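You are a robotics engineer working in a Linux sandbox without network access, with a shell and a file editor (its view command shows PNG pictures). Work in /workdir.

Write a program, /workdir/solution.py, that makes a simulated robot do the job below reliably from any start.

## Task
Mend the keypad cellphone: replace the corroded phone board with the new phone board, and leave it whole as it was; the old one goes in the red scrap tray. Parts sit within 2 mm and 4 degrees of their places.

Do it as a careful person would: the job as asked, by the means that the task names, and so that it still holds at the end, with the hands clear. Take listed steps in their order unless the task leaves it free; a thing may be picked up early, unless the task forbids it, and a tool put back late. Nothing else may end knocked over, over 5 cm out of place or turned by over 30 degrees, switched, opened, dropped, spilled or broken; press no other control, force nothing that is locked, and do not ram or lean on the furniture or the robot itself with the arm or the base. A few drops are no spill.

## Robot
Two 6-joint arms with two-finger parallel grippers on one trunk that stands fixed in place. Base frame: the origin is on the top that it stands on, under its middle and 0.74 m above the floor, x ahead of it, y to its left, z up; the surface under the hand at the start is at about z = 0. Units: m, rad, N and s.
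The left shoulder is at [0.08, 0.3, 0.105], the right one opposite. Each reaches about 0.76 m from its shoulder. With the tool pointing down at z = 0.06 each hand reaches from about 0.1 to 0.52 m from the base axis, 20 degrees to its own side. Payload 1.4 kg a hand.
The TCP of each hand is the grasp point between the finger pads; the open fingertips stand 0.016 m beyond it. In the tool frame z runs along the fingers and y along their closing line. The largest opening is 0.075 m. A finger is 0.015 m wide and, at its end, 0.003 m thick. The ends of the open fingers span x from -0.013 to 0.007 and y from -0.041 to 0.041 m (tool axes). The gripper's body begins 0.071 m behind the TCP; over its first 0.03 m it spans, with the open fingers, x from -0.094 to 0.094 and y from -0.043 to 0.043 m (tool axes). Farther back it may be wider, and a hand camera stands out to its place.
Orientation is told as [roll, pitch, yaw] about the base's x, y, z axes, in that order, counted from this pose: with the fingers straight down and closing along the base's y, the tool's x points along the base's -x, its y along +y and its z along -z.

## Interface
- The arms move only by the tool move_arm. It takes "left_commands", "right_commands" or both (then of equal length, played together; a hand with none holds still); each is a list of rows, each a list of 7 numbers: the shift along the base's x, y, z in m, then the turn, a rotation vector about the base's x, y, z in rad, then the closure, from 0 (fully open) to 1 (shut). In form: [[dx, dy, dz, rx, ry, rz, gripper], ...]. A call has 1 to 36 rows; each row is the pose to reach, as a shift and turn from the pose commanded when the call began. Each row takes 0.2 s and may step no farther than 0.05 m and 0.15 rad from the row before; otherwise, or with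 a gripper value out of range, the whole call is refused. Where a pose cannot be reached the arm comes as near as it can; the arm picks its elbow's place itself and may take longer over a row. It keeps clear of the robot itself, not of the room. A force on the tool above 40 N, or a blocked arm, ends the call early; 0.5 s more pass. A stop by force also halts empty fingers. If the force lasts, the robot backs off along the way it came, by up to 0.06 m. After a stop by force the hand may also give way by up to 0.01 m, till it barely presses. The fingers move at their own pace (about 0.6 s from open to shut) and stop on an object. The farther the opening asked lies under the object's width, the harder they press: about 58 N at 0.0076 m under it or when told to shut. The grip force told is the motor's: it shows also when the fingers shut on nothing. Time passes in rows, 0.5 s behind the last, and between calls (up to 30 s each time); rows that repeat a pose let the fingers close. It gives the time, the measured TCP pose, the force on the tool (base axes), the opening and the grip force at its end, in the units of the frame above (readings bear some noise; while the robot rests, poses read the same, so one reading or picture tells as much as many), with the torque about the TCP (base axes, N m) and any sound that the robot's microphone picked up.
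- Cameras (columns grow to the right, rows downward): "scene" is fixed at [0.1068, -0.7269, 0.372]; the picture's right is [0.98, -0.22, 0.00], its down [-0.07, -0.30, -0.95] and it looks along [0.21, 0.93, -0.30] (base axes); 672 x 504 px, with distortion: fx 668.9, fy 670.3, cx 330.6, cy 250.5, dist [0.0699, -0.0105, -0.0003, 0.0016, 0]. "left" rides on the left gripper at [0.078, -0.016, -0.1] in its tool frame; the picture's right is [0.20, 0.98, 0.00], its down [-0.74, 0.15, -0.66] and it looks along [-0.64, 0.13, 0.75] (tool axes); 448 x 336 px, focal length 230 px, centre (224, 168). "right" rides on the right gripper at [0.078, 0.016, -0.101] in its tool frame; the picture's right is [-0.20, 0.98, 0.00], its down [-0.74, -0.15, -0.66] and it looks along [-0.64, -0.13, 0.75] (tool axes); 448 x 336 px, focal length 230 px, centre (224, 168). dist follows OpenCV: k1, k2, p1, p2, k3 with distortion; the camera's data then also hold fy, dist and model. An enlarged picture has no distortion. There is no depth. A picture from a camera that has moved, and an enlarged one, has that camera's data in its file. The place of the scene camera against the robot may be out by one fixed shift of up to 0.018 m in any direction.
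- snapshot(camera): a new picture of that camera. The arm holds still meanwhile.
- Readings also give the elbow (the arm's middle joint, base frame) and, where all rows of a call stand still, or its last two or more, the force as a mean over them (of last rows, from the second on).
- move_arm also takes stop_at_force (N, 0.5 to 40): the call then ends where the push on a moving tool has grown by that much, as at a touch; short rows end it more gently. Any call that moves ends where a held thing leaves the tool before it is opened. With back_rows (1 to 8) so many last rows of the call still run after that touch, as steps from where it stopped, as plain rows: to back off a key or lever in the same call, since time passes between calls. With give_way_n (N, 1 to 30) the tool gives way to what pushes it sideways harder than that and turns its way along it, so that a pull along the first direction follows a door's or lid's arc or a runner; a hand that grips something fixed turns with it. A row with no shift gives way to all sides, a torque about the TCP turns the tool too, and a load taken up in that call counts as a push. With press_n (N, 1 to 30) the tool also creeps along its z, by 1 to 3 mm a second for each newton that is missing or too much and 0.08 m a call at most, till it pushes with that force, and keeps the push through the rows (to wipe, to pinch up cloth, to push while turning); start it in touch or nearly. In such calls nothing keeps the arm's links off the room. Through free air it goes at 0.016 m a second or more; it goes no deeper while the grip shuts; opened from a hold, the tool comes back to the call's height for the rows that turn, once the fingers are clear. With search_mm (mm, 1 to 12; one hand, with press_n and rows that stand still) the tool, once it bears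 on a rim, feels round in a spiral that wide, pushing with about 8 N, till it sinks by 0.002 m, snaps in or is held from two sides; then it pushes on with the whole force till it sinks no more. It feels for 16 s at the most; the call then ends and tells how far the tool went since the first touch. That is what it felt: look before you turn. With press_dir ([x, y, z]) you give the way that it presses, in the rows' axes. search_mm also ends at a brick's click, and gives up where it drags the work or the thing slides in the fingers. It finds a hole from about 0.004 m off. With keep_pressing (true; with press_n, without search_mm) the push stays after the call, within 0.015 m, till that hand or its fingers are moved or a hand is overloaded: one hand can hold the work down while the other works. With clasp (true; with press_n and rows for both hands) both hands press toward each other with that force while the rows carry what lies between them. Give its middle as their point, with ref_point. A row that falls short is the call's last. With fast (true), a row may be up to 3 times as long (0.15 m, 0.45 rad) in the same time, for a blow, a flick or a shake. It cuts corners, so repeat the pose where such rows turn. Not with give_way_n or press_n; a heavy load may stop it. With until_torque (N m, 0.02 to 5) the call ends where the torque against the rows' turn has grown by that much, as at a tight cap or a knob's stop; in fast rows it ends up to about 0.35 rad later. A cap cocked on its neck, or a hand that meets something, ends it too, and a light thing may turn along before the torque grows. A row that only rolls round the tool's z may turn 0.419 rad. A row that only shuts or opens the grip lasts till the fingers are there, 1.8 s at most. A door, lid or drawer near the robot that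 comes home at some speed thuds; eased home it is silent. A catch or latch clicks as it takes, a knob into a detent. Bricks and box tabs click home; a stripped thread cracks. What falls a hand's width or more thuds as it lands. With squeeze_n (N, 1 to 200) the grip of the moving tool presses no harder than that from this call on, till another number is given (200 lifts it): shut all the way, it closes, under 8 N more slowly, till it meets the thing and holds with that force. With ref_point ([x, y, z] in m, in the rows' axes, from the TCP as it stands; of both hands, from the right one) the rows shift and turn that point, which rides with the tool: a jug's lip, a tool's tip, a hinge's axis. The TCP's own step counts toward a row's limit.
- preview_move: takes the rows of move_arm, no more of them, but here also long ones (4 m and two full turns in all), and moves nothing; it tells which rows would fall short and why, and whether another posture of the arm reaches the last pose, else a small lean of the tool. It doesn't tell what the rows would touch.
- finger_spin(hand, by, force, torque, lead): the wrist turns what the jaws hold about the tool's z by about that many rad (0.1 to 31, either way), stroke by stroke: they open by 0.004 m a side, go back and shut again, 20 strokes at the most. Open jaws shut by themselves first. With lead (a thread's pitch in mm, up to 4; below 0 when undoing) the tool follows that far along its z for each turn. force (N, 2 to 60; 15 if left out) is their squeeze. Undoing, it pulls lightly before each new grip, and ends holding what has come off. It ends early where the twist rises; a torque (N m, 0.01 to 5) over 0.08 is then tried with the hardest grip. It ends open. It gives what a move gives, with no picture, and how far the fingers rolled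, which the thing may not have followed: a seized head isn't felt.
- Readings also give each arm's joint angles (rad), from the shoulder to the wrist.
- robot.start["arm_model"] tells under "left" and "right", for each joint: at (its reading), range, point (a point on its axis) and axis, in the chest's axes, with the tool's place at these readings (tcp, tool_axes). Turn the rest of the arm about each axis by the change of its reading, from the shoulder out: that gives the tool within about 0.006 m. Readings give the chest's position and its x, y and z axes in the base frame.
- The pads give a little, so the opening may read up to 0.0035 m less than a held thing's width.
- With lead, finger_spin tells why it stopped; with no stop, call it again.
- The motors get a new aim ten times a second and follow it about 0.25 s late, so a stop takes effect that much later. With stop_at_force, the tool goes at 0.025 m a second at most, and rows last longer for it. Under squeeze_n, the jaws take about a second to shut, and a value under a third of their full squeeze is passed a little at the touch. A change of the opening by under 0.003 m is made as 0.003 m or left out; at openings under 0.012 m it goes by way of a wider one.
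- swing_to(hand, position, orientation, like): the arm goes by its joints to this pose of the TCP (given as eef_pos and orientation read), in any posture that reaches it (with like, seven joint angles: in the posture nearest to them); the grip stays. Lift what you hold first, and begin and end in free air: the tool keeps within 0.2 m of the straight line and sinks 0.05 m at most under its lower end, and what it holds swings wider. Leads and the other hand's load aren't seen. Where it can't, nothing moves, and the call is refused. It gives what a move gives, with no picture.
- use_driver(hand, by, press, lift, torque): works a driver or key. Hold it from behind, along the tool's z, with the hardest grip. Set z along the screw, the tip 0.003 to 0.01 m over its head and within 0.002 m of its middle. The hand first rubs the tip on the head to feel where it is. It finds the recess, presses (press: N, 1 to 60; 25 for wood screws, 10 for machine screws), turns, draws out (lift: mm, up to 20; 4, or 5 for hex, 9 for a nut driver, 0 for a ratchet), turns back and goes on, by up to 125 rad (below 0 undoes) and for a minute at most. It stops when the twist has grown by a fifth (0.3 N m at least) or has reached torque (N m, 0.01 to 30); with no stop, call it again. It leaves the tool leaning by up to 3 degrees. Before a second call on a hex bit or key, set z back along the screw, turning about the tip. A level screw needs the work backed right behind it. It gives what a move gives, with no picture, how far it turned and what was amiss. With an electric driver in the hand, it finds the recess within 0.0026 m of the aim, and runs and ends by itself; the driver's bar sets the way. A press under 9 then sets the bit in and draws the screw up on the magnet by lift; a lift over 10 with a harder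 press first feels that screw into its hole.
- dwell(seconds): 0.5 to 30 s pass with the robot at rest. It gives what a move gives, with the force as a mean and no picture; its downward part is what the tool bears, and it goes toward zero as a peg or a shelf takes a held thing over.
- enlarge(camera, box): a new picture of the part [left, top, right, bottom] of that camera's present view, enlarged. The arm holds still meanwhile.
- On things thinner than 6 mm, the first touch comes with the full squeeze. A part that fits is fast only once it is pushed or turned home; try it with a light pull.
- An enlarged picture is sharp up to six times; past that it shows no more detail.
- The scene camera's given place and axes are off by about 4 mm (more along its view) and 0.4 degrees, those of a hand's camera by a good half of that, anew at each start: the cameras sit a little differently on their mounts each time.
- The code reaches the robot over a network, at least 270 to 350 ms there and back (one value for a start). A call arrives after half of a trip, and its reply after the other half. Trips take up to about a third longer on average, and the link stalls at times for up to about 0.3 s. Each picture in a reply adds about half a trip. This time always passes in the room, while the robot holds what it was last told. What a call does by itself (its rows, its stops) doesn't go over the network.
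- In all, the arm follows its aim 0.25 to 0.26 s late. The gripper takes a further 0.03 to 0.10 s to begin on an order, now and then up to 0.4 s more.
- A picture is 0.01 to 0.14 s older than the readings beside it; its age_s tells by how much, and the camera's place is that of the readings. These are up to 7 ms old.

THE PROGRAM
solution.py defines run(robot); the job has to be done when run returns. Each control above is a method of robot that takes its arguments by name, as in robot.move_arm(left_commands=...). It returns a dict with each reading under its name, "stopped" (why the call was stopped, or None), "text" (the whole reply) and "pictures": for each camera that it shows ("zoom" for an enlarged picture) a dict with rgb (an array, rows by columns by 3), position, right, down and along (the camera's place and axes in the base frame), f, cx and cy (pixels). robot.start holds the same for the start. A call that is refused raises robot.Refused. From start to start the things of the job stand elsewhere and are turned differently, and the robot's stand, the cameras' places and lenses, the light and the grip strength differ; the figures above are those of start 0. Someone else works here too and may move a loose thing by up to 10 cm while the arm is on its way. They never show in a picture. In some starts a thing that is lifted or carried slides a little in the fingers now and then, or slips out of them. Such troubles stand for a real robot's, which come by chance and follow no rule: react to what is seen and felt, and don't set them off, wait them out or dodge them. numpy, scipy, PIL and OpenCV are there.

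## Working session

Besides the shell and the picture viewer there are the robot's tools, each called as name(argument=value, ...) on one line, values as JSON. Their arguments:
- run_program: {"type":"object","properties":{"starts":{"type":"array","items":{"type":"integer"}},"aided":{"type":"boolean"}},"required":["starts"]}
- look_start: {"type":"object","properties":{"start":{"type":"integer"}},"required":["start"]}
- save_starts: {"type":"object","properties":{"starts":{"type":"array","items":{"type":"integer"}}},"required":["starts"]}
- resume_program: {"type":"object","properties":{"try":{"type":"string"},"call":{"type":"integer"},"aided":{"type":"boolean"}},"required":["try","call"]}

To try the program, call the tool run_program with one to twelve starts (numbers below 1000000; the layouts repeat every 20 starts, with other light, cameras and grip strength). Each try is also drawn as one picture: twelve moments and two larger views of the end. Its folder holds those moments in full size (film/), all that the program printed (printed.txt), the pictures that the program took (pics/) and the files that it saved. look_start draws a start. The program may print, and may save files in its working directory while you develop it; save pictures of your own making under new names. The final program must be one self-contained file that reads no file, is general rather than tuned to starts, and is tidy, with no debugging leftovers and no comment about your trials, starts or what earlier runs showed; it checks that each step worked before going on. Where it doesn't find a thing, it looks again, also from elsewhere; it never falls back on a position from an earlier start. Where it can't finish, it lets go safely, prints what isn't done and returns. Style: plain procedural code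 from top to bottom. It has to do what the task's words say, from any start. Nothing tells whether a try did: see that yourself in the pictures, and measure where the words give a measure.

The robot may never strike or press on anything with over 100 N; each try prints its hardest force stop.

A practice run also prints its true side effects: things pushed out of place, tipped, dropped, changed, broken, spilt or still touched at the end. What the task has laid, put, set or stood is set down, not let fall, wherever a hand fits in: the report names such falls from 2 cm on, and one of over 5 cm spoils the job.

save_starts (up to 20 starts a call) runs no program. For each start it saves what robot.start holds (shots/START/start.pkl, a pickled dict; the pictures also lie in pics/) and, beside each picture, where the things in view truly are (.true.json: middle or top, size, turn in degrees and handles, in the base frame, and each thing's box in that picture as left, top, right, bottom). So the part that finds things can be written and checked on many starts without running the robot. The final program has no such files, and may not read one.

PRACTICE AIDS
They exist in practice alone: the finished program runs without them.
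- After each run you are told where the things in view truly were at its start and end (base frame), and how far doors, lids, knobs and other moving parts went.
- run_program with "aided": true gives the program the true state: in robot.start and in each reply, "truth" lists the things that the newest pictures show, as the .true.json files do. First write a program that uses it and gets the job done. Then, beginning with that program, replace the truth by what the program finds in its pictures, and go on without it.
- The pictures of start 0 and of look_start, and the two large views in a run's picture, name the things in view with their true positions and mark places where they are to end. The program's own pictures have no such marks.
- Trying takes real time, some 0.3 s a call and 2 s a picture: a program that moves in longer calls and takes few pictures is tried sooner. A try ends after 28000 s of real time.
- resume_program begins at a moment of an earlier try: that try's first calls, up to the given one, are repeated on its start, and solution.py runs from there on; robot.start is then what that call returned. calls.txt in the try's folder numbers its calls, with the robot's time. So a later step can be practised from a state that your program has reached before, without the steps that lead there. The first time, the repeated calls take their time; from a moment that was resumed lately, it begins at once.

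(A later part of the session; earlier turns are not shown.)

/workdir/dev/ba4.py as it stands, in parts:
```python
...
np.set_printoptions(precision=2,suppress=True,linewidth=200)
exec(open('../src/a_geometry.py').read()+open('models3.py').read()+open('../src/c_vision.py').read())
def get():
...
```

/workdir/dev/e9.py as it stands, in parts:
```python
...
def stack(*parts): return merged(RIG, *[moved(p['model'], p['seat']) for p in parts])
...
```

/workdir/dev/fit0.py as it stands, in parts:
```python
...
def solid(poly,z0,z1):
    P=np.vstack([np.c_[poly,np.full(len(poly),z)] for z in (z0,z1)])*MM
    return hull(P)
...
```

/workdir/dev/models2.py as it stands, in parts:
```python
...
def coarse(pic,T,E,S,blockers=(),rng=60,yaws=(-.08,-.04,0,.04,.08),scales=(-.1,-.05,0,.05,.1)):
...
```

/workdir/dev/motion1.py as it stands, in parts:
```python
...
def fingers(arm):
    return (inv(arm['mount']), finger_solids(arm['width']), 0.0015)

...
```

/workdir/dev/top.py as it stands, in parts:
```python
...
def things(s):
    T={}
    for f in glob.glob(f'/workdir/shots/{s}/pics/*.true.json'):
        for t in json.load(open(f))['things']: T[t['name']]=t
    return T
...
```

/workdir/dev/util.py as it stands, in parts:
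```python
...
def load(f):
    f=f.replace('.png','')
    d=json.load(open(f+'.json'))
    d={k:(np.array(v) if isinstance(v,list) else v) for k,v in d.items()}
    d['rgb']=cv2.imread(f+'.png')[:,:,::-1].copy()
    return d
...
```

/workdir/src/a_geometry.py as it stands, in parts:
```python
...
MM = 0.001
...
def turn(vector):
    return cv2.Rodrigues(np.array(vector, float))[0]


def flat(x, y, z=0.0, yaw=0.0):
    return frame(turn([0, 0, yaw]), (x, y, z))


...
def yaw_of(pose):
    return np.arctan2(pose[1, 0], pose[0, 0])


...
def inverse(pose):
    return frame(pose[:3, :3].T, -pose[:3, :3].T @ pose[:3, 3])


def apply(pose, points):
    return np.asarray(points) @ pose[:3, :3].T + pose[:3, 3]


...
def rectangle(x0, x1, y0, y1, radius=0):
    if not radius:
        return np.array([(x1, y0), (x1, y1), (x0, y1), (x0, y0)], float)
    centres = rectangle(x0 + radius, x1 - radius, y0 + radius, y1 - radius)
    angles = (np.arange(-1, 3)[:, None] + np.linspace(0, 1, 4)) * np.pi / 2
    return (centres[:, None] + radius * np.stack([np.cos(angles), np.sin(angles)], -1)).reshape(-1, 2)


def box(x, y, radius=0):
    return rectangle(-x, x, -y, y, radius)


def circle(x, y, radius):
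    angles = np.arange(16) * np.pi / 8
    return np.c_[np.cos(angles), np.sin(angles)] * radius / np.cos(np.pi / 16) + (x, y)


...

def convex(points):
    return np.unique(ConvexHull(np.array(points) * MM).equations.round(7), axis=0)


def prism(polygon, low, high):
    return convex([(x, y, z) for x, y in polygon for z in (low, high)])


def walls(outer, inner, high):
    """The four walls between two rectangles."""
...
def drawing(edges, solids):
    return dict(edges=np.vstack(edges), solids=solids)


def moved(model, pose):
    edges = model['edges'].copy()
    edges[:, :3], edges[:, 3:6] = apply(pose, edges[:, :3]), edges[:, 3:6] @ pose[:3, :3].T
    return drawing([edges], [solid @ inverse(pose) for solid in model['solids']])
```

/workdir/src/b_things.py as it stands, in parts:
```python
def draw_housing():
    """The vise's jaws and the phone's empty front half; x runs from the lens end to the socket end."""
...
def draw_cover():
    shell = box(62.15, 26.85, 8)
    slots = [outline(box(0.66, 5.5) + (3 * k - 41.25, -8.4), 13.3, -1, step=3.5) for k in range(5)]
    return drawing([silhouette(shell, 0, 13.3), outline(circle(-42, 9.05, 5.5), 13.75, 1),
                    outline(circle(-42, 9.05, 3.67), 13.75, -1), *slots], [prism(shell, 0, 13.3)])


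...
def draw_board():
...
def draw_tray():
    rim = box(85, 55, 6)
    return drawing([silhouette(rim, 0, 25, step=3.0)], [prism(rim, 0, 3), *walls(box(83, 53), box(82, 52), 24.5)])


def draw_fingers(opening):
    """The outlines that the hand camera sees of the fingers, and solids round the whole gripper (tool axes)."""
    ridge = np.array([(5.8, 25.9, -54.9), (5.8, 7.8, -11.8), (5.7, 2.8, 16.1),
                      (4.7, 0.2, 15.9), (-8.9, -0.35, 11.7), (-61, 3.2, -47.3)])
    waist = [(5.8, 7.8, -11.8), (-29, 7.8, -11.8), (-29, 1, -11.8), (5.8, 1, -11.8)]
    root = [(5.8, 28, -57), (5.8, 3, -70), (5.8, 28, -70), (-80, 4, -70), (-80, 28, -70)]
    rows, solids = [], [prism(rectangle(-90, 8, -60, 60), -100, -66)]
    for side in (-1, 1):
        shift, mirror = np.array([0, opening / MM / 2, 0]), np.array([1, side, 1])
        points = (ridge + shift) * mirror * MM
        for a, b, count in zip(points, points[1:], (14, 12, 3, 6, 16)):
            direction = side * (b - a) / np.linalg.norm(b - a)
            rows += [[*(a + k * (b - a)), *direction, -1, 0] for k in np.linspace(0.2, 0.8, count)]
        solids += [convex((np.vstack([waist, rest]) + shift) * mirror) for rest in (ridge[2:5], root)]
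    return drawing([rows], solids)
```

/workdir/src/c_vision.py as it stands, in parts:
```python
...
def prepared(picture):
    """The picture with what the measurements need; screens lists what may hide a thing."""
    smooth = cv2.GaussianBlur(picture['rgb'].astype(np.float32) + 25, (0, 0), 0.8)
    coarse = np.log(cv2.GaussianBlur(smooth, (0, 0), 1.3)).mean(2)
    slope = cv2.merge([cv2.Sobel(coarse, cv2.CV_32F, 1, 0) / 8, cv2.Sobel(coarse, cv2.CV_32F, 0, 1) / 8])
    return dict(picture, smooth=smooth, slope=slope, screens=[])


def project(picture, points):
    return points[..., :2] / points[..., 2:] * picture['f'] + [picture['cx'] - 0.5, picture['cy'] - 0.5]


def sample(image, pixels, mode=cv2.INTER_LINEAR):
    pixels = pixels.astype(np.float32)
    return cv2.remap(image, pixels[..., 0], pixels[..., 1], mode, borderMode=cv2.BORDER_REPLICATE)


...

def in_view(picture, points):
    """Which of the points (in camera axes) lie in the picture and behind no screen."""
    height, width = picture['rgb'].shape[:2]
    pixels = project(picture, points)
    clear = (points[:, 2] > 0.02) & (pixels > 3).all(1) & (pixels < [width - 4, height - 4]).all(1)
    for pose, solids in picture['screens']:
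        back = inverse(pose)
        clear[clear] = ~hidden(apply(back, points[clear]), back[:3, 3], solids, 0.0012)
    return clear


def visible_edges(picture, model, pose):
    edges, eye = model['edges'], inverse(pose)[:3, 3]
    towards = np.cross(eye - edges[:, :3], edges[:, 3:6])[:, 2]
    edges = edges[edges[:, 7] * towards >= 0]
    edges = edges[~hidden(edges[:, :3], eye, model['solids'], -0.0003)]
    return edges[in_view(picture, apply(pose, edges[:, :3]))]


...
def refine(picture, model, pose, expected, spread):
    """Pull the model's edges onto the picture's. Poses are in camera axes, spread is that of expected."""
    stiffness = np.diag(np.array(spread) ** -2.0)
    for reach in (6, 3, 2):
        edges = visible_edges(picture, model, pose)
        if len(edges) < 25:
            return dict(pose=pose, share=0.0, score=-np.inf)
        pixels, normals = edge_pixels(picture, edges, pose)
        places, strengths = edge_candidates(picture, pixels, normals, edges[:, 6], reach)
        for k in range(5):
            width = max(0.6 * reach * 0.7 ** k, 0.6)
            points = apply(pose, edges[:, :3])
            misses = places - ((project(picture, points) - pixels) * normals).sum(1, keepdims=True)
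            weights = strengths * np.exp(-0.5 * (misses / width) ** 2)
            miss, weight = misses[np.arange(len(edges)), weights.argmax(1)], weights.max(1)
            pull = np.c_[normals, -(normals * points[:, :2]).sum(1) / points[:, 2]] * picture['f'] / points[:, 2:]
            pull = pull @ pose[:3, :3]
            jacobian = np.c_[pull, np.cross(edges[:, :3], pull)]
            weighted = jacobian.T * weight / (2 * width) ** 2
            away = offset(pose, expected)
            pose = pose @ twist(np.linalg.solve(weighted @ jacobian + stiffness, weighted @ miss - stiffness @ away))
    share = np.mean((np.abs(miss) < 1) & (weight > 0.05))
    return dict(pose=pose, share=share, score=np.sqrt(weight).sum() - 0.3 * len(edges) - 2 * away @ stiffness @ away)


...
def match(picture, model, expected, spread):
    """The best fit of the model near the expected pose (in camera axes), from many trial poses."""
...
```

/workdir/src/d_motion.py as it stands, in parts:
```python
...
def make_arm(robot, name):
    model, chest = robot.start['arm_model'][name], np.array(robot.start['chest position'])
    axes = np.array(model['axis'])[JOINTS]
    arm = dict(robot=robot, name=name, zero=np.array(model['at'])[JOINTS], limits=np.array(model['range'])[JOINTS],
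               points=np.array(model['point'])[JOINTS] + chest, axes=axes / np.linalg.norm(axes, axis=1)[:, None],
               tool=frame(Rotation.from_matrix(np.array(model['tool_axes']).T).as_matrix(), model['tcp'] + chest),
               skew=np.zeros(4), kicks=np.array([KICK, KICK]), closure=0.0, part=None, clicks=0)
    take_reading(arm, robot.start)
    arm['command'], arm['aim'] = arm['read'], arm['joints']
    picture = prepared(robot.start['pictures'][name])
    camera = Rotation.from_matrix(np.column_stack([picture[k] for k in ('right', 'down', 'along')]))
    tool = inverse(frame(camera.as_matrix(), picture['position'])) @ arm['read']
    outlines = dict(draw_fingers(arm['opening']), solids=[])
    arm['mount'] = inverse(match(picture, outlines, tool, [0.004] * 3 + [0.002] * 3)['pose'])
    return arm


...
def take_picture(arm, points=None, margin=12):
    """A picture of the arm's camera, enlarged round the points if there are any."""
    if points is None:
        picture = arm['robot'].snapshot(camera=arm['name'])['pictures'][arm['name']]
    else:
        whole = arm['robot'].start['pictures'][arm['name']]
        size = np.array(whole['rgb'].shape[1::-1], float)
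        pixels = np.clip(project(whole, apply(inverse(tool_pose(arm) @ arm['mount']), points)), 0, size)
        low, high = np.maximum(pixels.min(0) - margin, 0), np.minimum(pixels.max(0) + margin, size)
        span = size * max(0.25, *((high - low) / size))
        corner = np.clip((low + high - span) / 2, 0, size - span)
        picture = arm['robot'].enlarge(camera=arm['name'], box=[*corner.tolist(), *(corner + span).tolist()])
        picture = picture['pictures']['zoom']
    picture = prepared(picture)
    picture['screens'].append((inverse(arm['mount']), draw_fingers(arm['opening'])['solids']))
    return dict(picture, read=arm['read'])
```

View /workdir/pics/a.png

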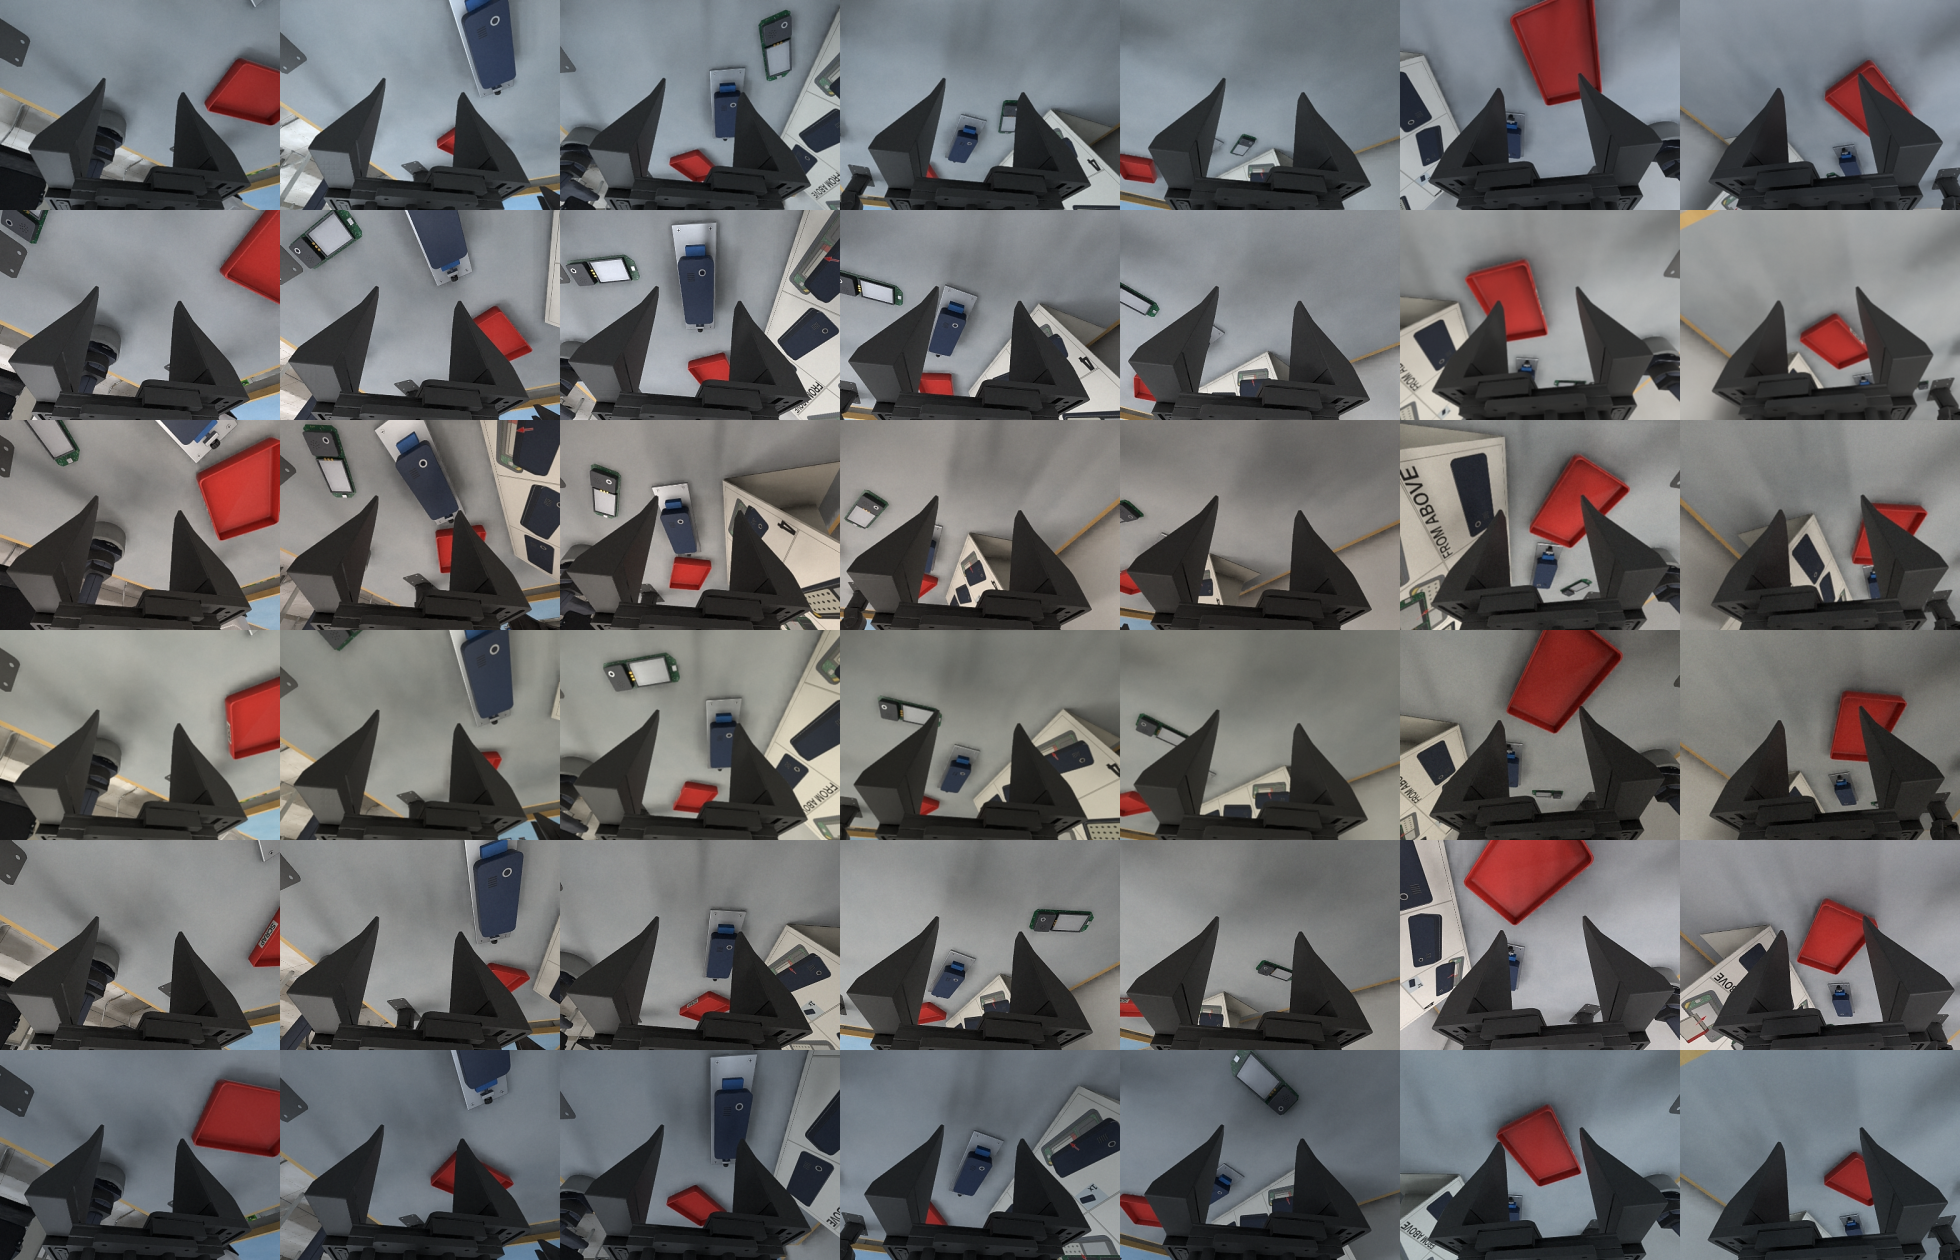

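```bash
cd /workdir/src; python - <<'E'
s=open('c_vision.py').read()
s=s.replace('''    """The picture with what the measurements need; screens lists what may hide a thing."""''','''    """The picture with what the measurements need; clear marks the pixels that nothing known covers."""''')
s=s.replace('''    return dict(picture, smooth=smooth, slope=slope, screens=[])
''','''    return dict(picture, smooth=smooth, slope=slope, clear=np.pad(np.ones(np.subtract(coarse.shape, 8), np.uint8), 4))
''')
a=s.index('def in_view'); b=s.index('def visible_edges')
s=s[:a]+'''def screened(picture, points):
    """The picture without what lies behind the convex body round the points (in camera axes)."""
    clear = picture['clear'].copy()
    border = cv2.convexHull(project(picture, points[points[:, 2] > 0.01]).round().astype(np.int32))
    cv2.fillConvexPoly(clear, border, 0)
    cv2.polylines(clear, [border], True, 0, round(0.02 * picture['f']))
    return dict(picture, clear=clear)


def in_view(picture, points):
    pixels = project(picture, points).round().astype(int)
    columns, rows = np.moveaxis(np.clip(pixels, 0, np.subtract(picture['clear'].shape[::-1], 1)), -1, 0)
    return (picture['clear'][rows, columns] > 0) & (points[..., 2] > 0.02)


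'''+s[b:]
s=s.replace("return dict(pose=pose, share=0.0, score=-np.inf)","return dict(pose=pose, share=0.0, count=0, score=-np.inf)")
s=s.replace('''    share = np.mean((np.abs(miss) < 1) & (weight > 0.05))
    return dict(pose=pose, share=share, score=np.sqrt(weight).sum() - 0.3 * len(edges) - 2 * away @ stiffness @ away)
''','''    hits = (np.abs(miss) < 1) & (weight > 0.05)
    score = np.sqrt(weight).sum() - 0.3 * len(edges) - 2 * away @ stiffness @ away
    return dict(pose=pose, share=hits.mean(), count=hits.sum(), score=score)
''')
s+='''def colours(picture):
    """Masks of the picture's colours, judged against the grey of the table."""
    red, green, blue = np.moveaxis(np.log(picture['smooth']), -1, 0)
    shades = np.stack([red - green, blue - green, (red + green + blue) / 3])
    grey = (np.abs(shades[:2]).max(0) < 0.3) & (shades[2] >= np.percentile(shades[2], 45))
    table = np.median(shades[:, grey], axis=1) if grey.any() else np.array([0, 0, 5.0])
    redness, blueness, light = shades - table[:, None, None]
    masks = dict(red=redness > 0.35, blue=(blueness - redness > 0.15) & (blueness > 0.07))
    masks['dark'] = ((light < -0.35) | (redness + blueness < -0.2)) & ~masks['red'] & ~masks['blue']
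    masks['tinted'] = np.hypot(redness, blueness) > 0.08
    masks['bare'] = ~masks['tinted'] & (np.abs(light) < 0.45) & (np.linalg.norm(picture['slope'], axis=2) < 0.015)
    return masks


def colour_peaks(picture, camera, thing, z):
    """The level poses at height z where the thing's pattern of colour fits best."""
    cell = 2.5
    line = np.arange(-130, 131) * cell * MM
    ground = np.stack([*np.meshgrid(line + camera[0, 3], line + camera[1, 3]), np.full((261, 261), z + thing['top'])], -1)
    points = apply(inverse(camera), ground)
    mask = colours(picture)[thing['colour']].astype(np.float32)
    evidence = np.where(in_view(picture, points), sample(mask, project(picture, points)), np.float32(0.35))
    yaws, scores = np.radians(np.arange(0, 360, 10)), []
    for yaw in yaws:
        pattern = np.zeros((95, 95), np.float32)
        for polygon, value in thing['pattern']:
            corners = polygon @ turn([0, 0, yaw])[:2, :2].T / cell + 47
            cv2.fillConvexPoly(pattern, (16 * corners).round().astype(np.int32), value, shift=4)
        pattern = (pattern > 0) / (pattern > 0).sum() - (pattern < 0) / (pattern < 0).sum()
        scores.append(cv2.filter2D(evidence, -1, pattern))
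    best, turns, peaks = np.max(scores, 0), np.argmax(scores, 0), []
    while len(peaks) < 3 and best.max() > 0.3:
        row, column = np.unravel_index(best.argmax(), best.shape)
        peaks.append(flat(*ground[row, column, :2], z, yaws[turns[row, column]]))
        cv2.circle(best, (int(column), int(row)), 20, 0, -1)
    return peaks


'''
open('c_vision.py','w').write(s)
s=open('b_things.py').read()
s=s.replace('''    """The outlines that the hand camera sees of the fingers, and solids round the whole gripper (tool axes)."""''','''    """The fingers' outlines as the hand camera sees them, and the corners of the gripper's pieces (tool axes)."""''')
s=s.replace("rows, solids = [], [prism(rectangle(-90, 8, -60, 60), -100, -66)]","rows, pieces = [], [np.array(list(itertools.product((-90, 8), (-60, 60), (-100, -66)))) * MM]")
s=s.replace("solids += [convex((np.vstack([waist, rest]) + shift) * mirror) for rest in (ridge[2:5], root)]","pieces += [(np.vstack([waist, rest]) + shift) * mirror * MM for rest in (ridge[2:5], root)]")
s=s.replace("    return drawing([rows], solids)\n","    return drawing([rows], []), pieces\n")
s=s.replace('''def convex(points):
    return np.unique(ConvexHull(np.array(points) * MM).equations.round(7), axis=0)
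''','')
open('b_things.py','w').write(s)
s=open('a_geometry.py').read()
s=s.replace('''def convex(points):
    return np.unique(ConvexHull(np.array(points) * MM).equations.round(7), axis=0)


def prism(polygon, low, high):
    return convex([(x, y, z) for x, y in polygon for z in (low, high)])
''','''def prism(polygon, low, high):
    """The planes that bound an upright convex solid."""
    corners = np.array([(x, y, z) for x, y in polygon for z in (low, high)]) * MM
    return np.unique(ConvexHull(corners).equations.round(7), axis=0)
''')
open('a_geometry.py','w').write(s)
s=open('d_motion.py').read()
s=s.replace("""    outlines = dict(draw_fingers(arm['opening']), solids=[])
    arm['mount'] = inverse(match(picture, outlines, tool, [0.004] * 3 + [0.002] * 3)['pose'])
""","""    fingers = match(picture, draw_fingers(arm['opening'])[0], tool, [0.004] * 3 + [0.002] * 3)
    arm['mount'] = inverse(fingers['pose'] if fingers['share'] > 0.4 else tool)
""")
s=s.replace("""    picture['screens'].append((inverse(arm['mount']), draw_fingers(arm['opening'])['solids']))
""","""    for piece in draw_fingers(arm['opening'])[1]:
        picture = screened(picture, apply(inverse(arm['mount']), piece))
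""")
open('d_motion.py','w').write(s)
E
cat > ../dev/t13.py <<'E'
import pickle,glob,sys,time
from top import things
exec(''.join(open('/workdir/src/'+f).read() for f in('a_geometry.py','b_things.py','c_vision.py','d_motion.py')))
np.set_printoptions(precision=3,suppress=True,linewidth=200)
def merged(*ms): return drawing([m['edges'] for m in ms],[s for m in ms for s in m['solids']])
TH={'blue back cover':dict(model=merged(draw_housing(),moved(draw_cover(),flat(0,0,.021))),colour='blue',top=.025,pattern=[(box(84,35),-1),(box(76,15),1),(box(62,27),1)]),
 'new phone board':dict(model=draw_board(),colour='dark',top=.006,pattern=[(box(65,30),-1),(box(57,22),1),(rectangle(-11,39,-15,15),-1)]),
 'red scrap tray':dict(model=draw_tray(),colour='red',top=.015,pattern=[(box(97,67),-1),(box(85,55),1)])}
def pics(s):
    out,_=pickle.load(open(glob.glob(f'/workdir/runs/01[56]_start{s}/survey.pkl')[0],'rb'))
    for o in out:
        p=prepared(o)
        for piece in draw_fingers(o['opening'])[1]: p=screened(p,apply(inverse(o['mount']),piece))
        yield p
if __name__=='__main__':
  res=[]
  for s in map(int,sys.argv[1:]):
    T=things(s); t0=time.time()
    for k,p in enumerate(pics(s)):
        cam=p['read']@p['mount']
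        if p['read'][2,2]>-.9: continue
        for n,th in TH.items():
            for j,P in enumerate(colour_peaks(p,cam,th,0)):
                fs=[match(p,th['model'],inverse(cam)@P@flat(0,0,0,a),[.005,.005,.015,.07,.07,.08]) for a in((0,np.pi) if 'cover' in n else (0,))]
                f=max(fs,key=lambda f:f['score']); W=cam@f['pose']
                d=np.linalg.norm(W[:2,3]-T[n]['centre'][:2]); dy=(np.degrees(yaw_of(W))-T[n]['yaw']+180)%360-180
                res.append(dict(s=s,k=k,n=n,j=j,d=d,dy=dy,share=f['share'],count=f['count'],score=f['score'],tilt=np.arccos(W[2,2]),z=W[2,3],T=f['pose'],margin=abs(fs[0]['score']-fs[-1]['score']),dist=np.linalg.norm(f['pose'][:3,3])))
    print(s,round(time.time()-t0),end='; ',flush=True)
  pickle.dump(res,open(f'/tmp/res{sys.argv[1]}.pkl','wb'))
E
cd ../dev; export OMP_NUM_THREADS=1 OPENBLAS_NUM_THREADS=1; (python t13.py 0 1 2 3 4 5 6 7 8 9 & python t13.py 10 11 12 13 14 15 16 17 18 19; wait); cat > t14.py <<'E'
import pickle,numpy as np
R=pickle.load(open('/tmp/res0.pkl','rb'))+pickle.load(open('/tmp/res10.pkl','rb'))
for n in sorted({r['n'] for r in R}):
    rs=[r for r in R if r['n']==n]
    for r in rs: r['ok']=r['d']<.05 and (abs(r['dy'])<10 or ('tray' in n and abs(r['dy'])>170))
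    print('\n'+n,len(rs))
    f=lambda r:f"{r['s']}/{r['k']}:{r['share']:.2f},{r['count']},{r['score']:.0f},d{r['d']*1000:.0f},y{r['dy']:.0f},t{r['tilt']:.2f},z{r['z']*1000:.0f},m{r['margin']:.0f}"
    print(' best',' '.join(f(max([r for r in rs if r['s']==s],key=lambda r:r['score'])) for s in range(20)))
    print(' wrong',' '.join(f(r) for r in sorted([r for r in rs if not r['ok']],key=lambda r:-r['score'])[:10]))
E
python t14.py
```

```text
0 9; 10 9; 1 8; 11 8; 2 9; 12 8; 3 7; 13 8; 4 8; 14 7; 5 8; 15 8; 6 7; 16 8; 7 7; 17 7; 8 7; 18 8; 9 8; 19 8; 
blue back cover 191
 best 0/1:0.83,294,127,d14,y5,t0.08,z14,m30 1/3:0.81,288,143,d11,y1,t0.03,z-4,m24 2/1:0.79,281,135,d7,y3,t0.04,z-5,m23 3/1:0.94,299,165,d0,y1,t0.04,z5,m42 4/1:0.93,282,152,d8,y2,t0.05,z5,m40 5/1:0.95,303,163,d3,y3,t0.03,z6,m46 6/1:0.82,292,127,d23,y3,t0.06,z-12,m24 7/2:0.88,288,164,d11,y-1,t0.05,z-0,m51 8/1:0.92,271,158,d4,y-2,t0.03,z-2,m14 9/1:0.89,333,184,d20,y4,t0.05,z-0,m44 10/1:0.82,274,128,d21,y-3,t0.09,z19,m34 11/1:0.89,261,137,d8,y0,t0.07,z0,m34 12/2:0.79,247,111,d20,y-2,t0.08,z-7,m24 13/2:0.85,301,170,d12,y5,t0.05,z2,m31 14/2:0.93,303,173,d2,y-1,t0.00,z-0,m43 15/1:0.82,275,153,d15,y-7,t0.03,z2,m54 16/3:0.77,274,118,d10,y-1,t0.08,z-0,m32 17/2:0.78,236,127,d6,y-1,t0.06,z3,m17 18/1:0.90,292,153,d7,y-1,t0.05,z4,m36 19/2:0.93,301,178,d5,y-0,t0.02,z2,m45
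 wrong 6/7:0.65,232,71,d188,y-4,t0.16,z9,m15 4/7:0.80,167,65,d38,y-177,t0.08,z-4,m10 13/2:0.59,209,65,d47,y-176,t0.14,z-2,m14 0/7:0.86,137,62,d56,y0,t0.07,z19,m1 0/2:0.95,151,57,d34,y-174,t0.10,z32,m1 10/2:0.71,154,51,d53,y-2,t0.08,z39,m4 15/7:0.53,163,46,d232,y-18,t0.09,z21,m10 1/3:0.52,185,46,d27,y-179,t0.07,z-4,m11 8/7:0.50,179,45,d52,y178,t0.09,z14,m9 8/1:0.57,157,45,d34,y178,t0.07,z0,m15

new phone board 349
 best 0/2:0.79,330,154,d13,y5,t0.06,z1,m0 1/4:0.96,422,241,d14,y1,t0.08,z2,m0 2/2:0.71,286,139,d9,y3,t0.11,z0,m0 3/3:0.93,408,246,d2,y1,t0.03,z2,m0 4/2:0.91,398,233,d7,y3,t0.02,z2,m0 5/1:0.86,376,222,d6,y3,t0.03,z5,m0 6/2:0.88,400,220,d13,y3,t0.06,z-3,m0 7/1:0.97,400,248,d10,y-1,t0.05,z-1,m0 8/2:0.86,379,215,d4,y-1,t0.04,z-2,m0 9/1:0.94,384,229,d12,y3,t0.06,z6,m0 10/1:0.86,347,186,d17,y-3,t0.07,z-1,m0 11/2:0.91,384,219,d5,y-1,t0.03,z3,m0 12/4:0.86,327,166,d16,y-2,t0.08,z11,m0 13/2:0.91,363,213,d8,y4,t0.03,z-1,m0 14/1:0.84,352,192,d1,y-1,t0.01,z3,m0 15/3:0.95,373,217,d15,y-6,t0.02,z0,m0 16/3:0.88,399,218,d12,y-1,t0.09,z7,m0 17/2:0.77,337,165,d5,y-1,t0.04,z2,m0 18/2:0.84,364,191,d4,y-1,t0.02,z1,m0 19/4:0.91,393,213,d7,y-0,t0.03,z4,m0
 wrong 13/5:0.50,171,40,d32,y-172,t0.08,z-3,m0 14/3:0.59,179,32,d407,y-138,t0.15,z0,m0 15/9:0.47,128,30,d619,y-177,t0.04,z17,m0 8/3:0.47,178,28,d58,y-91,t0.05,z2,m0 19/3:0.52,212,25,d277,y68,t0.17,z-2,m0 15/5:0.55,81,21,d99,y-102,t0.11,z3,m0 7/2:0.46,120,17,d49,y93,t0.11,z8,m0 7/1:0.47,116,13,d52,y90,t0.09,z4,m0 2/5:0.46,198,13,d447,y-169,t0.07,z-5,m0 15/2:0.43,179,12,d368,y-70,t0.01,z8,m0

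red scrap tray 195
 best 0/7:0.99,158,93,d6,y-179,t0.06,z-12,m0 1/1:0.99,165,93,d18,y-179,t0.09,z-15,m0 2/9:0.99,149,74,d12,y180,t0.07,z-8,m0 3/0:1.00,180,114,d10,y-178,t0.01,z5,m0 4/8:1.00,141,81,d16,y-178,t0.06,z-5,m0 5/7:0.98,154,100,d3,y-180,t0.04,z-7,m0 6/8:0.99,139,75,d8,y-180,t0.03,z-0,m0 7/8:0.97,154,72,d15,y-178,t0.02,z-3,m0 8/7:0.98,163,102,d8,y-180,t0.03,z-1,m0 9/7:0.95,150,84,d12,y-179,t0.02,z-8,m0 10/8:0.84,132,79,d13,y-180,t0.04,z5,m0 11/7:0.97,143,92,d10,y-179,t0.05,z-5,m0 12/7:0.99,148,86,d13,y177,t0.05,z-3,m0 13/7:0.99,138,83,d13,y-180,t0.03,z0,m0 14/7:1.00,122,76,d14,y-179,t0.03,z4,m0 15/8:1.00,159,95,d11,y177,t0.10,z-13,m0 16/7:0.98,144,88,d8,y-177,t0.03,z-8,m0 17/8:1.00,180,102,d3,y-179,t0.03,z-6,m0 18/8:0.99,179,96,d9,y176,t0.04,z-8,m0 19/7:0.99,173,98,d8,y-177,t0.01,z-5,m0
 wrong 3/0:0.92,165,60,d62,y-178,t0.10,z-34,m0 6/0:1.00,84,46,d52,y-177,t0.14,z-0,m0 1/6:0.96,122,45,d53,y-178,t0.11,z-37,m0 19/7:0.72,129,44,d60,y180,t0.10,z-41,m0 14/8:0.99,93,42,d49,y-87,t0.09,z31,m0 0/0:0.85,139,41,d58,y-175,t0.03,z-27,m0 13/8:0.69,76,38,d58,y180,t0.04,z14,m0 9/0:0.70,73,37,d77,y-177,t0.03,z13,m0 1/1:0.61,75,34,d73,y-179,t0.04,z-13,m0 9/0:0.66,73,34,d52,y-87,t0.02,z-10,m0
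```

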